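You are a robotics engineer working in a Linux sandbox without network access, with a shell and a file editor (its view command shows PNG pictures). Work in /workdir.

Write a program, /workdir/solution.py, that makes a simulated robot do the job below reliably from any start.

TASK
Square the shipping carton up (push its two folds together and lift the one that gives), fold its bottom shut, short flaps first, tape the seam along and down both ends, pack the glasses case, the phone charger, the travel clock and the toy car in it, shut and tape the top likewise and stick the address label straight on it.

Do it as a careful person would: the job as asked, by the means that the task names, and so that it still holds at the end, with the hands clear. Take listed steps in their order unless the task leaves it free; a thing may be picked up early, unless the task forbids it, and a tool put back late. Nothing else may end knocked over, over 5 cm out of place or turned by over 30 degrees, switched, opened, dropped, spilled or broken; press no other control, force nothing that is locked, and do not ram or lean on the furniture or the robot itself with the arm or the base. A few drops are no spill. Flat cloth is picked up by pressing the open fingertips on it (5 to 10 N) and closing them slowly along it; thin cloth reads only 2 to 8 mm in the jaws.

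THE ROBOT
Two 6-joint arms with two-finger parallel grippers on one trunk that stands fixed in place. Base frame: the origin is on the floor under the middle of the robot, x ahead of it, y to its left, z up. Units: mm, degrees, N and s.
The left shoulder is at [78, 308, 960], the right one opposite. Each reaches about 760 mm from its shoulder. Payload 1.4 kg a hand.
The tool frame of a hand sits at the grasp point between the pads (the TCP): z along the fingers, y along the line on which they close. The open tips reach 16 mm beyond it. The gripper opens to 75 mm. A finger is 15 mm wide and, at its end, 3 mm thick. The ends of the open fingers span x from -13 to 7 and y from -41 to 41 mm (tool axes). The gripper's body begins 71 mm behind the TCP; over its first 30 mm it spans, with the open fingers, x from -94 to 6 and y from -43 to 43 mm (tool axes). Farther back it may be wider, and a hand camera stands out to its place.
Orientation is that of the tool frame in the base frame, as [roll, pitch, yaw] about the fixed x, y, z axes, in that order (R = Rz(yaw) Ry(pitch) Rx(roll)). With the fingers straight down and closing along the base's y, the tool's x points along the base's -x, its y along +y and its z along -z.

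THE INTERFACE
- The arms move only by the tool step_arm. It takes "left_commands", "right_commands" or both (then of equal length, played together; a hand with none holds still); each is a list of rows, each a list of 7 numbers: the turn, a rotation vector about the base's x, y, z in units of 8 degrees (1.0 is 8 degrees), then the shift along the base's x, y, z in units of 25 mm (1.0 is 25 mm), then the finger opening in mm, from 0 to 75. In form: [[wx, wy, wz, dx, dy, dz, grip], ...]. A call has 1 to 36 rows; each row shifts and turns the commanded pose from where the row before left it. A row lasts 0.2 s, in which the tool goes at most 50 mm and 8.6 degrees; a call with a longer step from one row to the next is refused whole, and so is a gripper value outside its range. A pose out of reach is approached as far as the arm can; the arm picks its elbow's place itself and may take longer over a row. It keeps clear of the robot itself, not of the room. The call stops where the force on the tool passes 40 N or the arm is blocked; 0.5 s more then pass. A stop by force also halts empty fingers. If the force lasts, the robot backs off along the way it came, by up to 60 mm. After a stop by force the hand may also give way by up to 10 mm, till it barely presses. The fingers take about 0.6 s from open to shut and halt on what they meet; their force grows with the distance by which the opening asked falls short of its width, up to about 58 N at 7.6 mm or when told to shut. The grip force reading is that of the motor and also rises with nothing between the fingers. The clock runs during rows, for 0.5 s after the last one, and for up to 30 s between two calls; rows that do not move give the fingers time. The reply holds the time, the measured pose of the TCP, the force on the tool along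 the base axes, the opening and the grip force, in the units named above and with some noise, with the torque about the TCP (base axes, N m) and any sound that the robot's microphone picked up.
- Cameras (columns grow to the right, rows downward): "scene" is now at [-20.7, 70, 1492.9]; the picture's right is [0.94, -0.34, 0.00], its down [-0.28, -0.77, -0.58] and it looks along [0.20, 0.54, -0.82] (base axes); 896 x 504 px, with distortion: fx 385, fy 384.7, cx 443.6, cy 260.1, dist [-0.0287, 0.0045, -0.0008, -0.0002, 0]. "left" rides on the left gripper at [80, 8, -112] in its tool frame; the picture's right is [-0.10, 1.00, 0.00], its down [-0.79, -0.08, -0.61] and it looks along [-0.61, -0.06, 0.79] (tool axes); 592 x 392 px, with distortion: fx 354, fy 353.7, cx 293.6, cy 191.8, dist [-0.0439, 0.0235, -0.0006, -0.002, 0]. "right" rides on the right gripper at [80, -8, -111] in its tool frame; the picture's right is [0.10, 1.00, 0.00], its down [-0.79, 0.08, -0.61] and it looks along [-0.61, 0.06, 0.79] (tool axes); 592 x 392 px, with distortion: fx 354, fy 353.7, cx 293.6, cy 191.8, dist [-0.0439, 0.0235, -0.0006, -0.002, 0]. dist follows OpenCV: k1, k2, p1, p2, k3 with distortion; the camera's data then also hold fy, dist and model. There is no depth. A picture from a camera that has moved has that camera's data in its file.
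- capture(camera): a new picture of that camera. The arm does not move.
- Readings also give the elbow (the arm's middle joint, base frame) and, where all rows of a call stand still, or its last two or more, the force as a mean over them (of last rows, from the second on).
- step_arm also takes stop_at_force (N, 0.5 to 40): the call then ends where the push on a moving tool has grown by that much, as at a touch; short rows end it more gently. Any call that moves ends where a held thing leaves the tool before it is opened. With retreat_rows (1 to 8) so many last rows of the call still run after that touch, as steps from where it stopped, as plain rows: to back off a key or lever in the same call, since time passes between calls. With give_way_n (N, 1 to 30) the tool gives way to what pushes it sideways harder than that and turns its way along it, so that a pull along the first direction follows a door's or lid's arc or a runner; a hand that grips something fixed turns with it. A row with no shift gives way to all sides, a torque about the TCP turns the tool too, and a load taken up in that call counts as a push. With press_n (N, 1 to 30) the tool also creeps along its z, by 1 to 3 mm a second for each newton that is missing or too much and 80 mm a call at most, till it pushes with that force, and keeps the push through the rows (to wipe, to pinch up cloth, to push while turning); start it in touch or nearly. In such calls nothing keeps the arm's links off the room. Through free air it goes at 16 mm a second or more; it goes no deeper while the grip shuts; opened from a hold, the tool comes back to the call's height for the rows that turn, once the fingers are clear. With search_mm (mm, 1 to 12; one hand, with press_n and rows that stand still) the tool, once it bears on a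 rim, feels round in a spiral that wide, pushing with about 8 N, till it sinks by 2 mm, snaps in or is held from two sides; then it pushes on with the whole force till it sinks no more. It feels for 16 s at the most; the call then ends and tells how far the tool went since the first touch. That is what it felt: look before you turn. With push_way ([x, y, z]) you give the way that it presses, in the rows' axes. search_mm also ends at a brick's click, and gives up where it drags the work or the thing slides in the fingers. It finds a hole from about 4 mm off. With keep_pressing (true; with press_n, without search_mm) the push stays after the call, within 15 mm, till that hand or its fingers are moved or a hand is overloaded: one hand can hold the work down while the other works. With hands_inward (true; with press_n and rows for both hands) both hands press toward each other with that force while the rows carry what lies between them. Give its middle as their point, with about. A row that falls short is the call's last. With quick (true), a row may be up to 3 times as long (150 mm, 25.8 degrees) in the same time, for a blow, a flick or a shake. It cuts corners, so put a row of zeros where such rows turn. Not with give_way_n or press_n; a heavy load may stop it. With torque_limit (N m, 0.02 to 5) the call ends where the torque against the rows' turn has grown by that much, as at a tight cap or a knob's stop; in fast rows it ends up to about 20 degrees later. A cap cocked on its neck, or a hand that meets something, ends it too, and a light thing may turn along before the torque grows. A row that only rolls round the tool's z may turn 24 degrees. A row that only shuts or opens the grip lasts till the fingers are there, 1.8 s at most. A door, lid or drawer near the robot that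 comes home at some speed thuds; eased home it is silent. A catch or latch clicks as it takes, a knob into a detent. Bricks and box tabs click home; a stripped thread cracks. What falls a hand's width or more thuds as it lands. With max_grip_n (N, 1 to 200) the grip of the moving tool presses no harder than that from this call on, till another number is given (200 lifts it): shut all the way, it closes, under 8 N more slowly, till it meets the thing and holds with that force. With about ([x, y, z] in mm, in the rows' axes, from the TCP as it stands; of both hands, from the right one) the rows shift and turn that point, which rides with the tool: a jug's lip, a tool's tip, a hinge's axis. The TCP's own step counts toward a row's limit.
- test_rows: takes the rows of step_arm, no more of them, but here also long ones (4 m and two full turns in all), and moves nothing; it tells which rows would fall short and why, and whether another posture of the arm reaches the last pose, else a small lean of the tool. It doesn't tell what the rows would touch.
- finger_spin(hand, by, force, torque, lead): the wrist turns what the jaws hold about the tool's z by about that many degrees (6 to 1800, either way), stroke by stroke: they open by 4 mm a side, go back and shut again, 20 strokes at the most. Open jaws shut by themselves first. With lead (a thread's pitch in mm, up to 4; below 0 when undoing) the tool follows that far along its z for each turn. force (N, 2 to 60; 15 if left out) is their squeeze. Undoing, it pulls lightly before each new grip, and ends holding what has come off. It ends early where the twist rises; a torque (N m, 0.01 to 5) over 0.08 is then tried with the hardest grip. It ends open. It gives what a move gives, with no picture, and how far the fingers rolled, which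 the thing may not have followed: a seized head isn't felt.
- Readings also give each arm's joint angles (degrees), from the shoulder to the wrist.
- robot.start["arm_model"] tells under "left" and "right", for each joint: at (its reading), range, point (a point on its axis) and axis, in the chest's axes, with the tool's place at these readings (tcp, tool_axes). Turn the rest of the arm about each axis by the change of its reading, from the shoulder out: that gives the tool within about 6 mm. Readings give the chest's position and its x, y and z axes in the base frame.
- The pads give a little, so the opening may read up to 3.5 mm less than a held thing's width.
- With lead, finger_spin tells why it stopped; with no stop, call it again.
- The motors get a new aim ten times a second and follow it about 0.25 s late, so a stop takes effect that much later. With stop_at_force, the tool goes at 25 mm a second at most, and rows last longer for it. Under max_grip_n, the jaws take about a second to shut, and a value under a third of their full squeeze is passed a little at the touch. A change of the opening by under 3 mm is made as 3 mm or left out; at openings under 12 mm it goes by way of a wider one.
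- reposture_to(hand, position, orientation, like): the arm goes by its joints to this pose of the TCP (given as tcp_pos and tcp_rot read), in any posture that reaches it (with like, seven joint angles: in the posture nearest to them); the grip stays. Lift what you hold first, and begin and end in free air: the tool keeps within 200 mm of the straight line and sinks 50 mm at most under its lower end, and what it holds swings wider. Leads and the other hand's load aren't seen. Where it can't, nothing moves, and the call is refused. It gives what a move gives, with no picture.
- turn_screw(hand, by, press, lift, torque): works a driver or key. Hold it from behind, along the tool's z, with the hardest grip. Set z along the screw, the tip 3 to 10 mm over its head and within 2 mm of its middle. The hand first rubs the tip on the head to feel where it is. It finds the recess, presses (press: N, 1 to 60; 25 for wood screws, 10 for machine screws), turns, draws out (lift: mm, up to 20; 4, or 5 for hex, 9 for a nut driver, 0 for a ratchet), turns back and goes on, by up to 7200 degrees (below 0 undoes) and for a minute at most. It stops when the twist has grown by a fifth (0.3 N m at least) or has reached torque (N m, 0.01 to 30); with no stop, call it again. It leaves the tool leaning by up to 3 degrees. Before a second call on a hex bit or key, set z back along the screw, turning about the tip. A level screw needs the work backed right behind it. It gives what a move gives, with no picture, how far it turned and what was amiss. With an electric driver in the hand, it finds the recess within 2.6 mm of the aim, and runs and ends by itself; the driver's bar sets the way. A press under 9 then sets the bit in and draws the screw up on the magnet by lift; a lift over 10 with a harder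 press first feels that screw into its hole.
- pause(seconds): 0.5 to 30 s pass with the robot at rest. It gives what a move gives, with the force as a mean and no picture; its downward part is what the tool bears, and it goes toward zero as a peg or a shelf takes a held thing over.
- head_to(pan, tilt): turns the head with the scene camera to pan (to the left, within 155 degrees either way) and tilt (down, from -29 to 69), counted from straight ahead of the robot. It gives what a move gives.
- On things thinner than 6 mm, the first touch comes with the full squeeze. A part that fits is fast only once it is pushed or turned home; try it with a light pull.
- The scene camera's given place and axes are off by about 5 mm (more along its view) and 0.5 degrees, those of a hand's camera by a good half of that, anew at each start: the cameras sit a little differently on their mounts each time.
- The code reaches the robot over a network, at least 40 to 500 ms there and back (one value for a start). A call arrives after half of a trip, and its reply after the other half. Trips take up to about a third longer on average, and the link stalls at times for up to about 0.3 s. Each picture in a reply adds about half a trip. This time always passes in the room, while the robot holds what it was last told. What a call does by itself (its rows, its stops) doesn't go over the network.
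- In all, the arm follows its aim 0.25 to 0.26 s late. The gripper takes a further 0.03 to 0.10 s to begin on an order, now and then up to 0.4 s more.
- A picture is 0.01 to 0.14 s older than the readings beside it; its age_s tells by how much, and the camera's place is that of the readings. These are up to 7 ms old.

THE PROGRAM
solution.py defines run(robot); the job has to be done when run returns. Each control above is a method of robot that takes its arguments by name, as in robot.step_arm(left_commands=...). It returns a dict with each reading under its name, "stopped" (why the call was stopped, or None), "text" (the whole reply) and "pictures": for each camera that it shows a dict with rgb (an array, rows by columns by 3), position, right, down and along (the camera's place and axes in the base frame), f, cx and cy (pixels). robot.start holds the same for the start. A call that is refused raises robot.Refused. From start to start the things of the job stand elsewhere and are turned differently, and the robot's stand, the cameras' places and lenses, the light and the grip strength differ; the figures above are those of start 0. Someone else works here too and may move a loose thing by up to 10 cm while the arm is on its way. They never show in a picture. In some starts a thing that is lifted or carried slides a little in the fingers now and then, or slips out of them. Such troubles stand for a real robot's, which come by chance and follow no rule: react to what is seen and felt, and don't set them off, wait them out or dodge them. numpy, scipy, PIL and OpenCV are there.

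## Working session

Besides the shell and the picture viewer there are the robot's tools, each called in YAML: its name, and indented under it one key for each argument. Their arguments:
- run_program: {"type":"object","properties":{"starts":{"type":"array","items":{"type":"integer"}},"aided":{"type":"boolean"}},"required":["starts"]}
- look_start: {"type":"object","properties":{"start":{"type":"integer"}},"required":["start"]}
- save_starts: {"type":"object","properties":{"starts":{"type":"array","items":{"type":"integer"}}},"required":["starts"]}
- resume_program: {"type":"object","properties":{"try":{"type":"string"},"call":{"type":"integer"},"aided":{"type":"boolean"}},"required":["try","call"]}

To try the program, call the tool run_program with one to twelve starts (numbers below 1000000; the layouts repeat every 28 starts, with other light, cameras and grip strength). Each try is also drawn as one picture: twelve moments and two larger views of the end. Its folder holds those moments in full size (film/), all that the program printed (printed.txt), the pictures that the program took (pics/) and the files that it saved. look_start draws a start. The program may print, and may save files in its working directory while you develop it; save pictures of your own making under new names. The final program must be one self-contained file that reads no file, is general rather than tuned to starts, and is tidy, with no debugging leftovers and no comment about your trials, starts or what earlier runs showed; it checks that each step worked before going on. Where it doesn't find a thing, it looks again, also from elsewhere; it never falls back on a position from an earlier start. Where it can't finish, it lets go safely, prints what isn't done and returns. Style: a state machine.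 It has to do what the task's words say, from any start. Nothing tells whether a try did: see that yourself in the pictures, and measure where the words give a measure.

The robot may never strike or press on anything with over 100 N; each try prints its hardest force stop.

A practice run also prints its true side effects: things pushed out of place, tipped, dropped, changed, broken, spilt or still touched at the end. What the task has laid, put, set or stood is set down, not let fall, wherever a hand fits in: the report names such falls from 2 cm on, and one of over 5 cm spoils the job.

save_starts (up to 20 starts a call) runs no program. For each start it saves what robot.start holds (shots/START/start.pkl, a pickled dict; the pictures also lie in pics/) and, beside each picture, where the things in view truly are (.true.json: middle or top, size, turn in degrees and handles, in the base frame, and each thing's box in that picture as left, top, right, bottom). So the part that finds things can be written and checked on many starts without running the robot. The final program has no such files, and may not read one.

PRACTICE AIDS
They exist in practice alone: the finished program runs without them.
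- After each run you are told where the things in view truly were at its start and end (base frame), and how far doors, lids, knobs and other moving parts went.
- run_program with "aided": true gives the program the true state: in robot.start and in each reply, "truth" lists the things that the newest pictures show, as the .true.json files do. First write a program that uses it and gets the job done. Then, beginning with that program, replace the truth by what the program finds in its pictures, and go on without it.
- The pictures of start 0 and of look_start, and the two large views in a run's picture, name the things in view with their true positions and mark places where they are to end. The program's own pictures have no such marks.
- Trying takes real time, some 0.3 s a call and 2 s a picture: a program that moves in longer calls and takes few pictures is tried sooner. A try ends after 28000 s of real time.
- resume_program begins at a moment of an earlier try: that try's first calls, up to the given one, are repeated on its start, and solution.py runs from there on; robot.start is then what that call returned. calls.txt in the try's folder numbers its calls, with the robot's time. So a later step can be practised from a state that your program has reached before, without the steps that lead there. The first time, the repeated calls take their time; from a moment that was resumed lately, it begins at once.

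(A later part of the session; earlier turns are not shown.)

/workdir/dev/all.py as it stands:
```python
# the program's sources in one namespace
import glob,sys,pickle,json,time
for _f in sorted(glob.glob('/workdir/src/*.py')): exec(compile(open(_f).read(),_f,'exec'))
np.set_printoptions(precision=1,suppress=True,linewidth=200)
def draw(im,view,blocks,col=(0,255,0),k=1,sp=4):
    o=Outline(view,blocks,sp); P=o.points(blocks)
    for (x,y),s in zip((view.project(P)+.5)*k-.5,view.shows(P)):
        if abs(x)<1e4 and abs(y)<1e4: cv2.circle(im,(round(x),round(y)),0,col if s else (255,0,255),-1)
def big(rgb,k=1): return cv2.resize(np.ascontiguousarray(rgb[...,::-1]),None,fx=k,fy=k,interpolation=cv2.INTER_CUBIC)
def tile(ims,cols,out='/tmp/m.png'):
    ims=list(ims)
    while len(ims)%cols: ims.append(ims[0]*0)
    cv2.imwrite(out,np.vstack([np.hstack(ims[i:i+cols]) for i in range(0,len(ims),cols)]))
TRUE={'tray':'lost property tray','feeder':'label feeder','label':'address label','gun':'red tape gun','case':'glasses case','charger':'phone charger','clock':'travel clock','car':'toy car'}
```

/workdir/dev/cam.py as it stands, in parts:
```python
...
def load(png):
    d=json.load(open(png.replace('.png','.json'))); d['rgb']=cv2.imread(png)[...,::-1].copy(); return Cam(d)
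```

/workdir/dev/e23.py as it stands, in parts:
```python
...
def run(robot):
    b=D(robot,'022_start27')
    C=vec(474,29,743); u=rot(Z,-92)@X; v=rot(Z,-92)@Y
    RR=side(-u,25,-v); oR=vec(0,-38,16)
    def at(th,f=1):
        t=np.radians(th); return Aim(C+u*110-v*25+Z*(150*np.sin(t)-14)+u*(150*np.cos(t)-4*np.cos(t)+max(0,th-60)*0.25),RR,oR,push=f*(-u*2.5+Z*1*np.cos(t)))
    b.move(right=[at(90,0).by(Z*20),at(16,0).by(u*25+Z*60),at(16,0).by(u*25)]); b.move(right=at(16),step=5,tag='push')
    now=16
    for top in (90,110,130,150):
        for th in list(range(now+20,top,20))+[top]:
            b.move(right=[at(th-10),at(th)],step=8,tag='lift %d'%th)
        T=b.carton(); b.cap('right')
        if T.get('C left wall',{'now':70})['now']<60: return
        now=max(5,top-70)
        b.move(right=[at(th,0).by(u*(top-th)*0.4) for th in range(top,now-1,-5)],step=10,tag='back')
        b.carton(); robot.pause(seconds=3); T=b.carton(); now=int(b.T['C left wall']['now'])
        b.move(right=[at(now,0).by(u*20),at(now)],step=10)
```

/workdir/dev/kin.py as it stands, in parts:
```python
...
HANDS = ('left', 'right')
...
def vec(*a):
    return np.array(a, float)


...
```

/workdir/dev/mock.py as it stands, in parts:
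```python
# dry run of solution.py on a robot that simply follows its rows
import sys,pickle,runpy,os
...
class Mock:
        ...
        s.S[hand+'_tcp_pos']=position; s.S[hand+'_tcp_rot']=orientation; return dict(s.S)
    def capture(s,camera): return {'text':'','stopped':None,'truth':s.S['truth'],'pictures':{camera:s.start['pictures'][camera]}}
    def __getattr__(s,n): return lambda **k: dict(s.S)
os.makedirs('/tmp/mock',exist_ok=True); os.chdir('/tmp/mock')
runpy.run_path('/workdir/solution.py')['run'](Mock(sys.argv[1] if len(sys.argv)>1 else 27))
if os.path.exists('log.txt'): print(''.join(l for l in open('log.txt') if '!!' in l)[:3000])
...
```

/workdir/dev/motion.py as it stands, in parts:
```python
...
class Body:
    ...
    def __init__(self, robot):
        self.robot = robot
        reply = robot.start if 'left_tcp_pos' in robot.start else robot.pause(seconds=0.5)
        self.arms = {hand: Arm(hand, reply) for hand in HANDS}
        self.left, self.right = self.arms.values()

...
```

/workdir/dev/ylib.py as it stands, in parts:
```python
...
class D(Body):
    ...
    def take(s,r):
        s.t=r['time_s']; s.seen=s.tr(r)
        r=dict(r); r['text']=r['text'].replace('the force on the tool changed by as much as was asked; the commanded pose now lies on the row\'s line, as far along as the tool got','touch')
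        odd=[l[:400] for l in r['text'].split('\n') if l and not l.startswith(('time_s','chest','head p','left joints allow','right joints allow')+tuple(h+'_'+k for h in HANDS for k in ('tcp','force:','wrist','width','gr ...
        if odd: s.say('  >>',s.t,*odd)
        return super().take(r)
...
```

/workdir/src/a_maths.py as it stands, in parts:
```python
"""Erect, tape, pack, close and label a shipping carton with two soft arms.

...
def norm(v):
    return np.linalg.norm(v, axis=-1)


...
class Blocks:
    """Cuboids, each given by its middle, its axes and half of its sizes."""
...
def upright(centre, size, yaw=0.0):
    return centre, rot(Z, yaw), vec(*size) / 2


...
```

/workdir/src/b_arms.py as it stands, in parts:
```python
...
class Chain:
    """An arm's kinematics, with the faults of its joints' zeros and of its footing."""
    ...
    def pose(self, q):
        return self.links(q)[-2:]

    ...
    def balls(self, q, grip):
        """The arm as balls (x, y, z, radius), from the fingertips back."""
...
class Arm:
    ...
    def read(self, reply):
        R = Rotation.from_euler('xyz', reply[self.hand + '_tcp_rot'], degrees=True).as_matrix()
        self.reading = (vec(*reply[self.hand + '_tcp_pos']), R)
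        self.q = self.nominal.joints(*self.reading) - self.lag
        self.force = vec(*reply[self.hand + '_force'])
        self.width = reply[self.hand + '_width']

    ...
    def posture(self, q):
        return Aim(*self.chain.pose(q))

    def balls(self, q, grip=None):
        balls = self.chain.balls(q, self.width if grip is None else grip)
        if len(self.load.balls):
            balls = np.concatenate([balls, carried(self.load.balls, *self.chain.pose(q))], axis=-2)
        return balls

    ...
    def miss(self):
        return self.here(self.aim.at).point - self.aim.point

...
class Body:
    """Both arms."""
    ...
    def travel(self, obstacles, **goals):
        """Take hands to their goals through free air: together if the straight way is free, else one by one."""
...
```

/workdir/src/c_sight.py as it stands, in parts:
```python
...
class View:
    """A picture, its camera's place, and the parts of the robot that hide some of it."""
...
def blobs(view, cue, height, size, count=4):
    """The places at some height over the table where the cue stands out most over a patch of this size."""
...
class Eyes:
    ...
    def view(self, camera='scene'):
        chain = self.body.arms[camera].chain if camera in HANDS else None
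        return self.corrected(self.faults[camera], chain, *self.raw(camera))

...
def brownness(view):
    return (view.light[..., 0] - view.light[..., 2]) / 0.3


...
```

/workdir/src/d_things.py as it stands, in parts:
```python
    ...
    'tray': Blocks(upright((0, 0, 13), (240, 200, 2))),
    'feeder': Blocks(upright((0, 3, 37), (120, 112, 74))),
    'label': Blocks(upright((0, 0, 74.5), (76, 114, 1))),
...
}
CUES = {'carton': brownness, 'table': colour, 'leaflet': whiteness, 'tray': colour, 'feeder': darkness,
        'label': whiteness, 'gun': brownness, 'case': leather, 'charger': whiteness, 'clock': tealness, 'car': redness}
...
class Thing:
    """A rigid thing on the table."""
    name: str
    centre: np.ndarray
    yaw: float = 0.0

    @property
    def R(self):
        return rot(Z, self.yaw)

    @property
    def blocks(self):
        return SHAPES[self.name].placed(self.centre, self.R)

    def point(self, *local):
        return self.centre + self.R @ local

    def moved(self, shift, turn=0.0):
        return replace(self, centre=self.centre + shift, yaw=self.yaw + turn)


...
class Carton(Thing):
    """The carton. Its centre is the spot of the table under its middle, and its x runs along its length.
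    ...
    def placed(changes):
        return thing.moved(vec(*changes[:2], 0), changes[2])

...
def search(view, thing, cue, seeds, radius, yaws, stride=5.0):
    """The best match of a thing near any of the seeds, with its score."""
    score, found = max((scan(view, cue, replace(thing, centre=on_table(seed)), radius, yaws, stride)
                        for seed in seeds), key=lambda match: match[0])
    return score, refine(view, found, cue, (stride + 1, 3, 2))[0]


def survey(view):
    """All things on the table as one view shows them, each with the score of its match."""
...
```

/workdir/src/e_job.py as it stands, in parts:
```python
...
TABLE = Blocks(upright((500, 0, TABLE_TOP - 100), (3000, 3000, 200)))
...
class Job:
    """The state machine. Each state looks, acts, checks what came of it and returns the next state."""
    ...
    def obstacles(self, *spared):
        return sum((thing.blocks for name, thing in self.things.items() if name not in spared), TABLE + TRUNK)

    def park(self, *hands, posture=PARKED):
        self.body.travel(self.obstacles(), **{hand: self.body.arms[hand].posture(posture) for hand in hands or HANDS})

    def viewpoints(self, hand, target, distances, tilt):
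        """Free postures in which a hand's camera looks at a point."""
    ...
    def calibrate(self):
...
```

View /tmp/m.png

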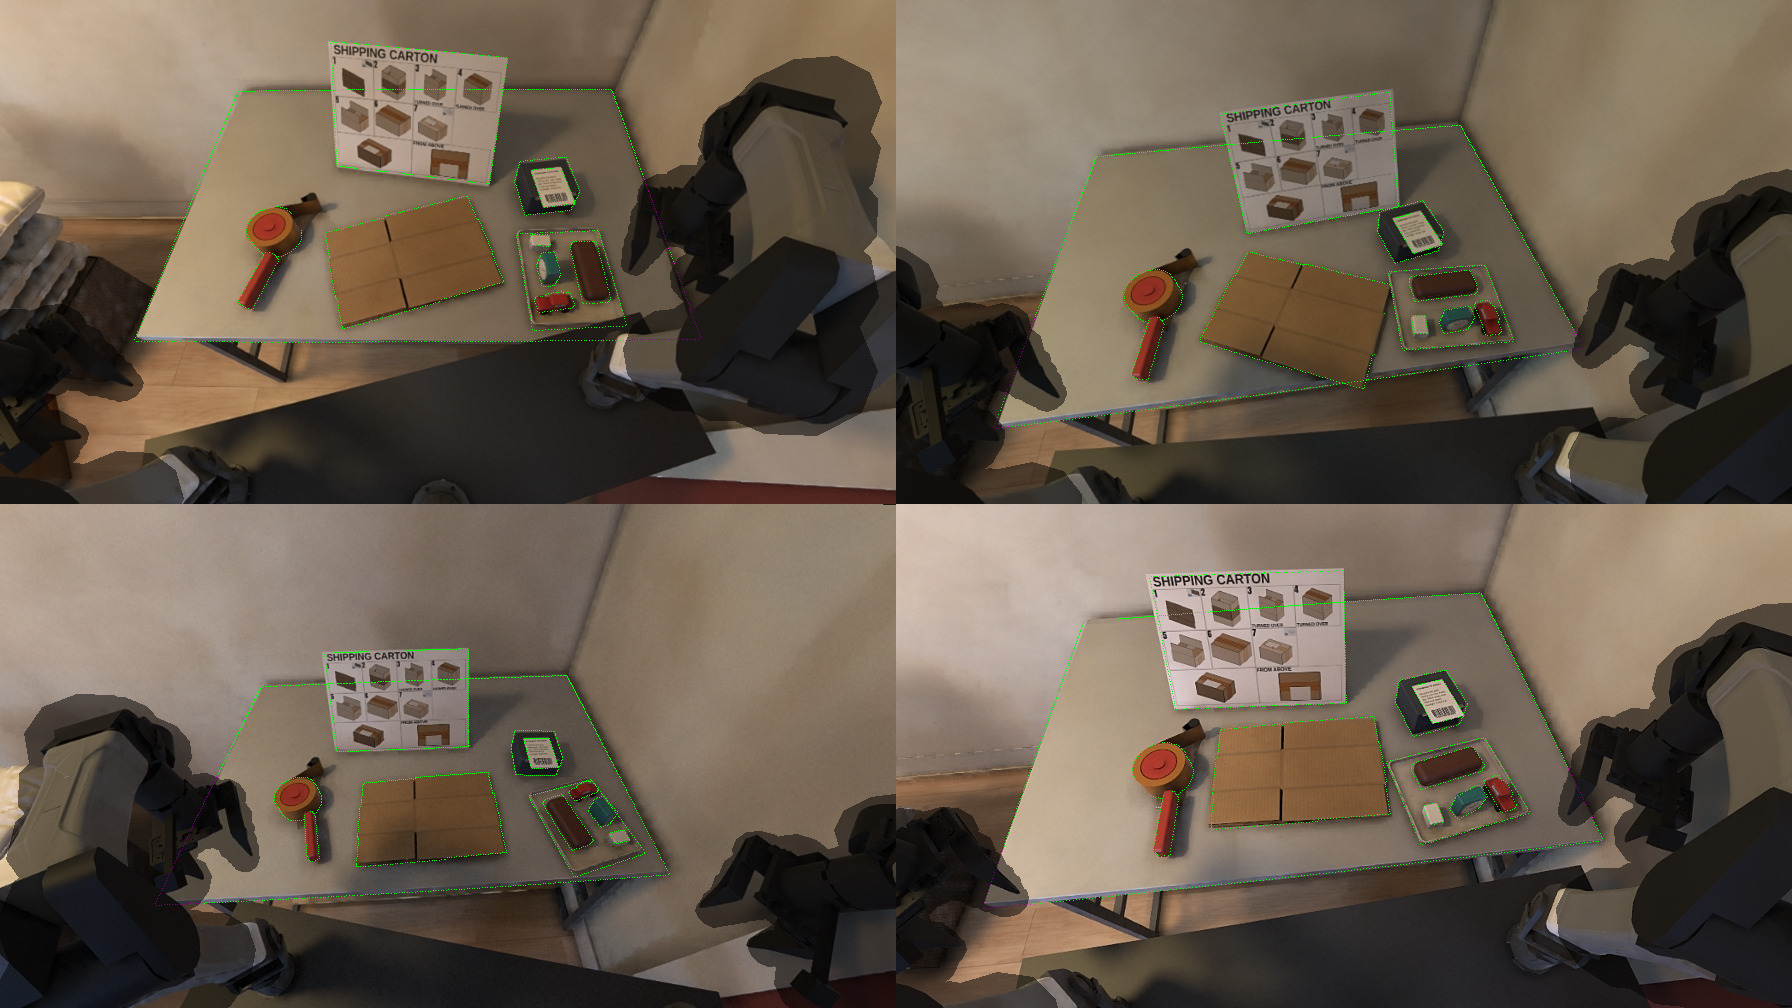

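```bash
cd /workdir; python3 - <<'EOF'
s=open('src/e_job.py').read()
s=s.replace('''        return sum((thing.blocks for name, thing in self.things.items() if name not in spared), TABLE + TRUNK)
''','''        return sum((thing.bulk for name, thing in self.things.items() if name not in spared), TABLE + TRUNK)
''')
open('src/e_job.py','w').write(s)
s=open('src/d_things.py').read()
s=s.replace("upright((0, 3, 37), (120, 112, 74))","upright((0, 10, 37), (120, 100, 74))")
s=s.replace("CUES = {",'''# What is in the arms' way besides; nothing is known of the room on either side of the table.
BULK = {
    'table': Blocks(upright((-700, -200, 0), (200, 1600, 2000)), upright((700, -200, 0), (200, 1600, 2000))),
    'tray': Blocks(upright((0, 0, 7), (240, 200, 14))),
    'gun': Blocks(upright((115, -30, 29), (82, 70, 58)), upright((35, -5, 29), (130, 90, 58))),
    'charger': Blocks(upright((0, 0, 18), (30, 42, 28))),
}
CUES = {''')
s=s.replace('''    def point(self, *local):''','''    @property
    def bulk(self):
        return self.blocks + BULK.get(self.name, Blocks()).placed(self.centre, self.R)

    def point(self, *local):''')
open('src/d_things.py','w').write(s)
EOF
cat > src/z_run.py <<'EOF'
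def run(robot):
    job = Job(robot)
    state = job.look_round
    while state:
        state = state()
EOF
cat > dev/hooks.py <<'EOF'
# appended to the sources in development builds: logging, saving and resuming
import pickle,time,traceback,os
np.set_printoptions(precision=1,suppress=True,linewidth=220)
class Dev: log=None; n=0; t=0; T={}; job=None; shots=None; tn={}
def say(*a):
    if Dev.log is None: Dev.log=open('log.txt','w')
    print(*[('%.1f'%x if isinstance(x,float) else x) for x in a],file=Dev.log,flush=True)
class Spy:
    def __init__(s,robot): s.r=robot; s.start=robot.start; s.Refused=robot.Refused
    def __getattr__(s,name):
        def call(**k):
            Dev.n+=1; r=getattr(s.r,name)(**k); Dev.t=r.get('time_s',Dev.t)
            for t in r.get('truth') or []: n=t['name'].replace('shipping carton','C'); Dev.T[n]=t; Dev.tn[n]=Dev.n
            odd=[l[:260] for l in r['text'].split('\n') if l and not l.startswith(('taken','time_s','chest','head p','left joints allow','right joints allow')+tuple(h+'_'+k for h in HANDS for k in ('tcp','force:','wrist','width','gripper_f','joint','elbow','mean')))]
            if odd: say('  >>',Dev.n,*odd)
            if name=='capture':
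                Dev.shots=Dev.shots or open('shots.pkl','wb'); c=k['camera']
                pickle.dump((Dev.n,c,r['pictures'][c],freeze(),r.get('truth')),Dev.shots); Dev.shots.flush()
            return r
        return call
def freeze():
    j=Dev.job; return dict(arms=j.body.arms,eyes={k:v for k,v in j.eyes.__dict__.items() if k not in('robot','body')},job={k:v for k,v in j.__dict__.items() if k not in('robot','body','eyes')})
def thaw(j,d):
    for h in HANDS: j.body.arms[h].__dict__.update(d['arms'][h].__dict__)
    j.eyes.__dict__.update(d['eyes']); j.__dict__.update(d['job'])
def truth():
    T={n:t for n,t in Dev.T.items() if Dev.tn[n]==Dev.n}
    return ' '.join('%s=%.0f'%(''.join('k' if w=='back' else w[0] for w in n.split()[1:]),t['now']) for n,t in sorted(T.items()) if 'now' in t and abs(t['now'])>2.5 and n not in('C back wall','C left wall'))+(' C=%s,%s,%s'%(vec(*T['C']['centre']),T['C']['yaw'],T['C']['tilt']) if 'C' in T else '')
_move=Body.move
def move(self,left=None,right=None,**k):
    r=_move(self,left,right,**k); st=[f.name for f in traceback.extract_stack()[-6:-1]]
    if 'travel' not in st and 'settle' not in st:
        say('  %d %s'%(Dev.n,[n for n in st if n not in('go','reach')][-1]),*['%s e%s F%s w%.0f'%(a.hand[0],a.miss().round(),a.force.round(),a.width) for a,p in zip(self.arms.values(),(left,right)) if p],truth())
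        if FILM and any(n in st for n in FILM): self.robot.capture(camera='scene')
    return r
Body.move=move
def register():
    import sys,types
    m=sys.modules.setdefault('prog',types.ModuleType('prog'))
    for c in (Chain,Arm,Aim,Load,Thing,Carton,Blocks,View,Flap): c.__module__='prog'; setattr(m,c.__name__,c)
register()
def run(robot):
    robot=Spy(robot)
    if 'left_tcp_pos' not in robot.start: robot.start=robot.pause(seconds=0.5)
    job=Dev.job=Job(robot); state=job.look_round
    if RESUME:
        n,name,d=pickle.load(open(RESUME,'rb')); thaw(job,d); state=getattr(job,FIRST or name); Dev.n+=n
    while state and state.__name__ not in STOP:
        pickle.dump((Dev.n,state.__name__,freeze()),open('s%04d_%s.pkl'%(Dev.n,state.__name__),'wb')); say('==',state.__name__,Dev.n,'t',Dev.t,'cpu',time.process_time())
        try: state=job.step(state) if hasattr(job,'step') and not STRICT else state()
        except Exception as e: say(traceback.format_exc()[-700:] if not isinstance(e,Setback) else 'SETBACK %s'%e); print('failed in',state.__name__,e); return
    name=state.__name__ if state else 'end'; pickle.dump((Dev.n,name,freeze()),open('s%04d_%s.pkl'%(Dev.n,name),'wb')); say('== stop',name,Dev.n,Dev.t)
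    if 'extra' in globals(): extra(job)
EOF
cat > dev/build.py <<'EOF'
# build.py final | build.py [STOP=a,b] [FILM=a,b] [RESUME=runs/x/sNNNN_state.pkl] [FIRST=state] [STRICT=0] [X=dev/extra.py]
import sys,glob
src='\n\n'.join(open(f).read() for f in sorted(glob.glob('/workdir/src/*.py')))
src=src.replace('\n\n\n    # ---','\n\n    # ---')
if sys.argv[1:]!=['final']:
    o=dict(a.split('=') for a in sys.argv[1:])
    src+='\nSTOP=%r; FILM=%r; RESUME=%r; FIRST=%r; STRICT=%s\n'%(o.get('STOP','').split(','),[f for f in o.get('FILM','').split(',') if f],o.get('RESUME') and '/workdir/'+glob.glob(o['RESUME'])[0],o.get('FIRST'),o.get('STRICT','1'))
    src+=open('/workdir/dev/hooks.py').read()+(open(o['X']).read() if 'X' in o else '')
compile(src,'solution.py','exec'); open('/workdir/solution.py','w').write(src)
EOF
cat > dev/x_data.py <<'EOF'
def extra(j):
    for h,n in (('right','tray'),('right','label'),('left','gun')):
        try:
            Q=j.viewpoints(h,j.things[n].centre+Z*40,(220,300),35); q=Q[norm((Q-PARKED)*(0,0,0,0,1,.3)).argmin()]
            j.body.travel(j.obstacles(),**{h:j.body.arms[h].posture(q)}); j.eyes.view(h)
        except Exception as e: say(n,e)
    j.park()
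EOF
python3 - <<'EOF'
s=open('/workdir/dev/all.py').read()
s=s.replace("for _f in sorted(glob.glob('/workdir/src/*.py')): exec(compile(open(_f).read(),_f,'exec'))","""open('/tmp/prog.py','w').write('\\n\\n'.join(open(f).read() for f in sorted(glob.glob('/workdir/src/*.py')))+'\\nSTOP=FILM=[];RESUME=None\\n'+open('/workdir/dev/hooks.py').read())
exec(compile(open('/tmp/prog.py').read(),'/tmp/prog.py','exec')); Dev.log=sys.stdout
def shots(run):
    f=open(run+'/shots.pkl','rb'); out=[]
    try:
        while 1: out.append(pickle.load(f))
    except EOFError: return out
class Fake:
    class Refused(Exception): pass
    start=pickle.load(open('/workdir/shots/27/start.pkl','rb'))
    def capture(s,camera): return {'pictures':{camera:s.pic}}
def job_at(d,pic=None):
    j=Dev.job=Job(Fake()); thaw(j,copy.deepcopy(d)); j.robot.pic=pic; return j
def job_of(pattern): return job_at(pickle.load(open(sorted(glob.glob('/workdir/runs/'+pattern))[-1],'rb'))[2])""")
open('/workdir/dev/all.py','w').write(s)
EOF
cat > dev/t2.py <<'EOF'
from all import *
for s in (27,3,8,10):
    d=pickle.load(open(f'/workdir/runs/050_start{s}/survey.pkl','rb')); S=[]
    for c,r,A in d:
        v=View(r['pictures'][c],np.vstack([Chain(h).balls(A[h][2],75) for h in HANDS]))
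        S.append((c,(v,) if c=='scene' else (v,A[c][:2],A[c][2]-LASH*A[c][3])))
    v=S[0][1][0]; c=search(v,Carton('carton',NONE),brownness(v),blobs(v,brownness(v),750,300),48,range(-180,0,4),8)[1]; res=[]
    Q=np.array([(40,50,70,60,90,40),(40,40,110,-20,90,0),(30,50,80,0,130,-60),(20,50,90,20,50,90),(0,40,90,50,90,0)],float)
    for sub in (S[:1]+S[5:],S[:1]+S[5:12]+S[31:38],S[:1]+S[12:19]+S[38:45],S[:1]+S[22:29]+S[48:55]):
        j=Job(Fake()); t=time.time(); p,sh=j.eyes.calibrate(sub,c)
        res.append(np.array([(j.body.arms[h].chain.pose(Q)[0]-p.centre)@p.R for h in HANDS]))
        print(s,'%.1fs'%(time.time()-t),p.centre,'%.1f'%p.yaw,'shares',np.percentile(sh,[0,50])*100,'dev',abs(res[-1]-res[0]).max(1).ravel(),j.eyes.faults['scene'])
EOF
cd dev; python3 t2.py; cd ..; python3 dev/build.py X=dev/x_data.py; time python3 dev/mock.py 27; cat /tmp/mock/log.txt
```

```text
27 4.1s [447.9 -53.1 740. ] -88.5 shares [17.1 97.1] dev [0. 0. 0. 0. 0. 0.] [ 4.7  5.3 -3.3  0.4  0.1 -0.1]
27 1.3s [448.2 -52.4 740. ] -88.4 shares [77.4 98.7] dev [1.1 0.9 0.5 0.6 1.1 1.7] [ 4.7  5.2 -3.   0.5  0.  -0.1]
27 1.3s [447.3 -52.8 740. ] -88.4 shares [85.2 98.8] dev [0.7 1.2 0.5 0.6 0.8 1.5] [ 4.9  5.7 -3.5  0.4  0.1 -0.1]
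27 1.3s [447.3 -53.9 740. ] -88.6 shares [70.7 98.7] dev [1.1 0.5 1.7 1.2 1.3 1.9] [ 4.7  5.6 -3.5  0.4  0.1  0. ]
3 4.1s [439.1  60.9 740. ] -111.4 shares [36.5 91.5] dev [0. 0. 0. 0. 0. 0.] [-3.1  4.5 -2.7  0.1  0.  -0.2]
3 1.3s [439.1  61.4 740. ] -111.6 shares [46.2 90.7] dev [2.6 2.7 1.8 0.5 0.7 0.6] [-3.7  4.6 -2.7  0.1  0.  -0. ]
3 1.3s [439.6  60.5 740. ] -111.1 shares [80.3 97.1] dev [1.4 3.2 1.9 3.3 2.4 1.1] [-2.   4.  -2.4  0.1 -0.1 -0.4]
3 1.3s [439.9  60.2 740. ] -111.3 shares [61.2 95. ] dev [0.6 0.6 1.5 1.4 2.3 1.3] [-2.5  4.  -2.2  0.1 -0.  -0.2]
8 4.1s [483.1 129.7 740. ] -75.9 shares [26.5 96.4] dev [0. 0. 0. 0. 0. 0.] [-0.3  5.4 -6.6  0.1  0.2 -0.3]
8 1.3s [482.2 129.3 740. ] -75.7 shares [48.  98.1] dev [1.4 1.7 1.2 0.7 0.9 0.1] [ 0.2  5.7 -7.4  0.1  0.1 -0.5]
8 1.3s [482.8 130.6 740. ] -75.9 shares [82.5 98.7] dev [0.7 0.4 0.8 1.6 0.3 1. ] [-0.9  5.5 -6.8  0.1  0.1 -0.3]
8 1.3s [482.2 129.3 740. ] -76.2 shares [90.1 98.2] dev [0.5 0.9 1.6 1.7 4.7 3.8] [-0.8  6.1 -7.2  0.1  0.2 -0.1]
10 4.2s [491.1  -1.2 740. ] -96.2 shares [41.8 96.4] dev [0. 0. 0. 0. 0. 0.] [-2.  12.1  2.8  0.7  0.3 -0.2]
10 1.3s [491.1  -1.1 740. ] -96.2 shares [74.2 98.5] dev [0.5 1.1 1.4 0.8 0.9 1. ] [-2.1 12.1  2.8  0.7  0.3 -0.1]
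10 1.3s [490.   -1.5 740. ] -96.1 shares [78.7 97.4] dev [3.  3.2 1.7 0.3 1.  1.4] [-1.6 12.6  2.1  0.7  0.3 -0.2]
10 1.3s [491.1  -1.  740. ] -96.1 shares [64.8 98.6] dev [0.7 0.6 1.  1.4 1.6 2.1] [-1.7 12.   2.7  0.7  0.3 -0.2]

mock ok
== look_round 0 t 0 cpu 0.3
== calibrate 5 t 0.0 cpu 4.0
== stop end 36 0.0
label attempt to get argmin of an empty sequence
real	0m5.577s
user	0m6.531s
sys	0m0.124s
```

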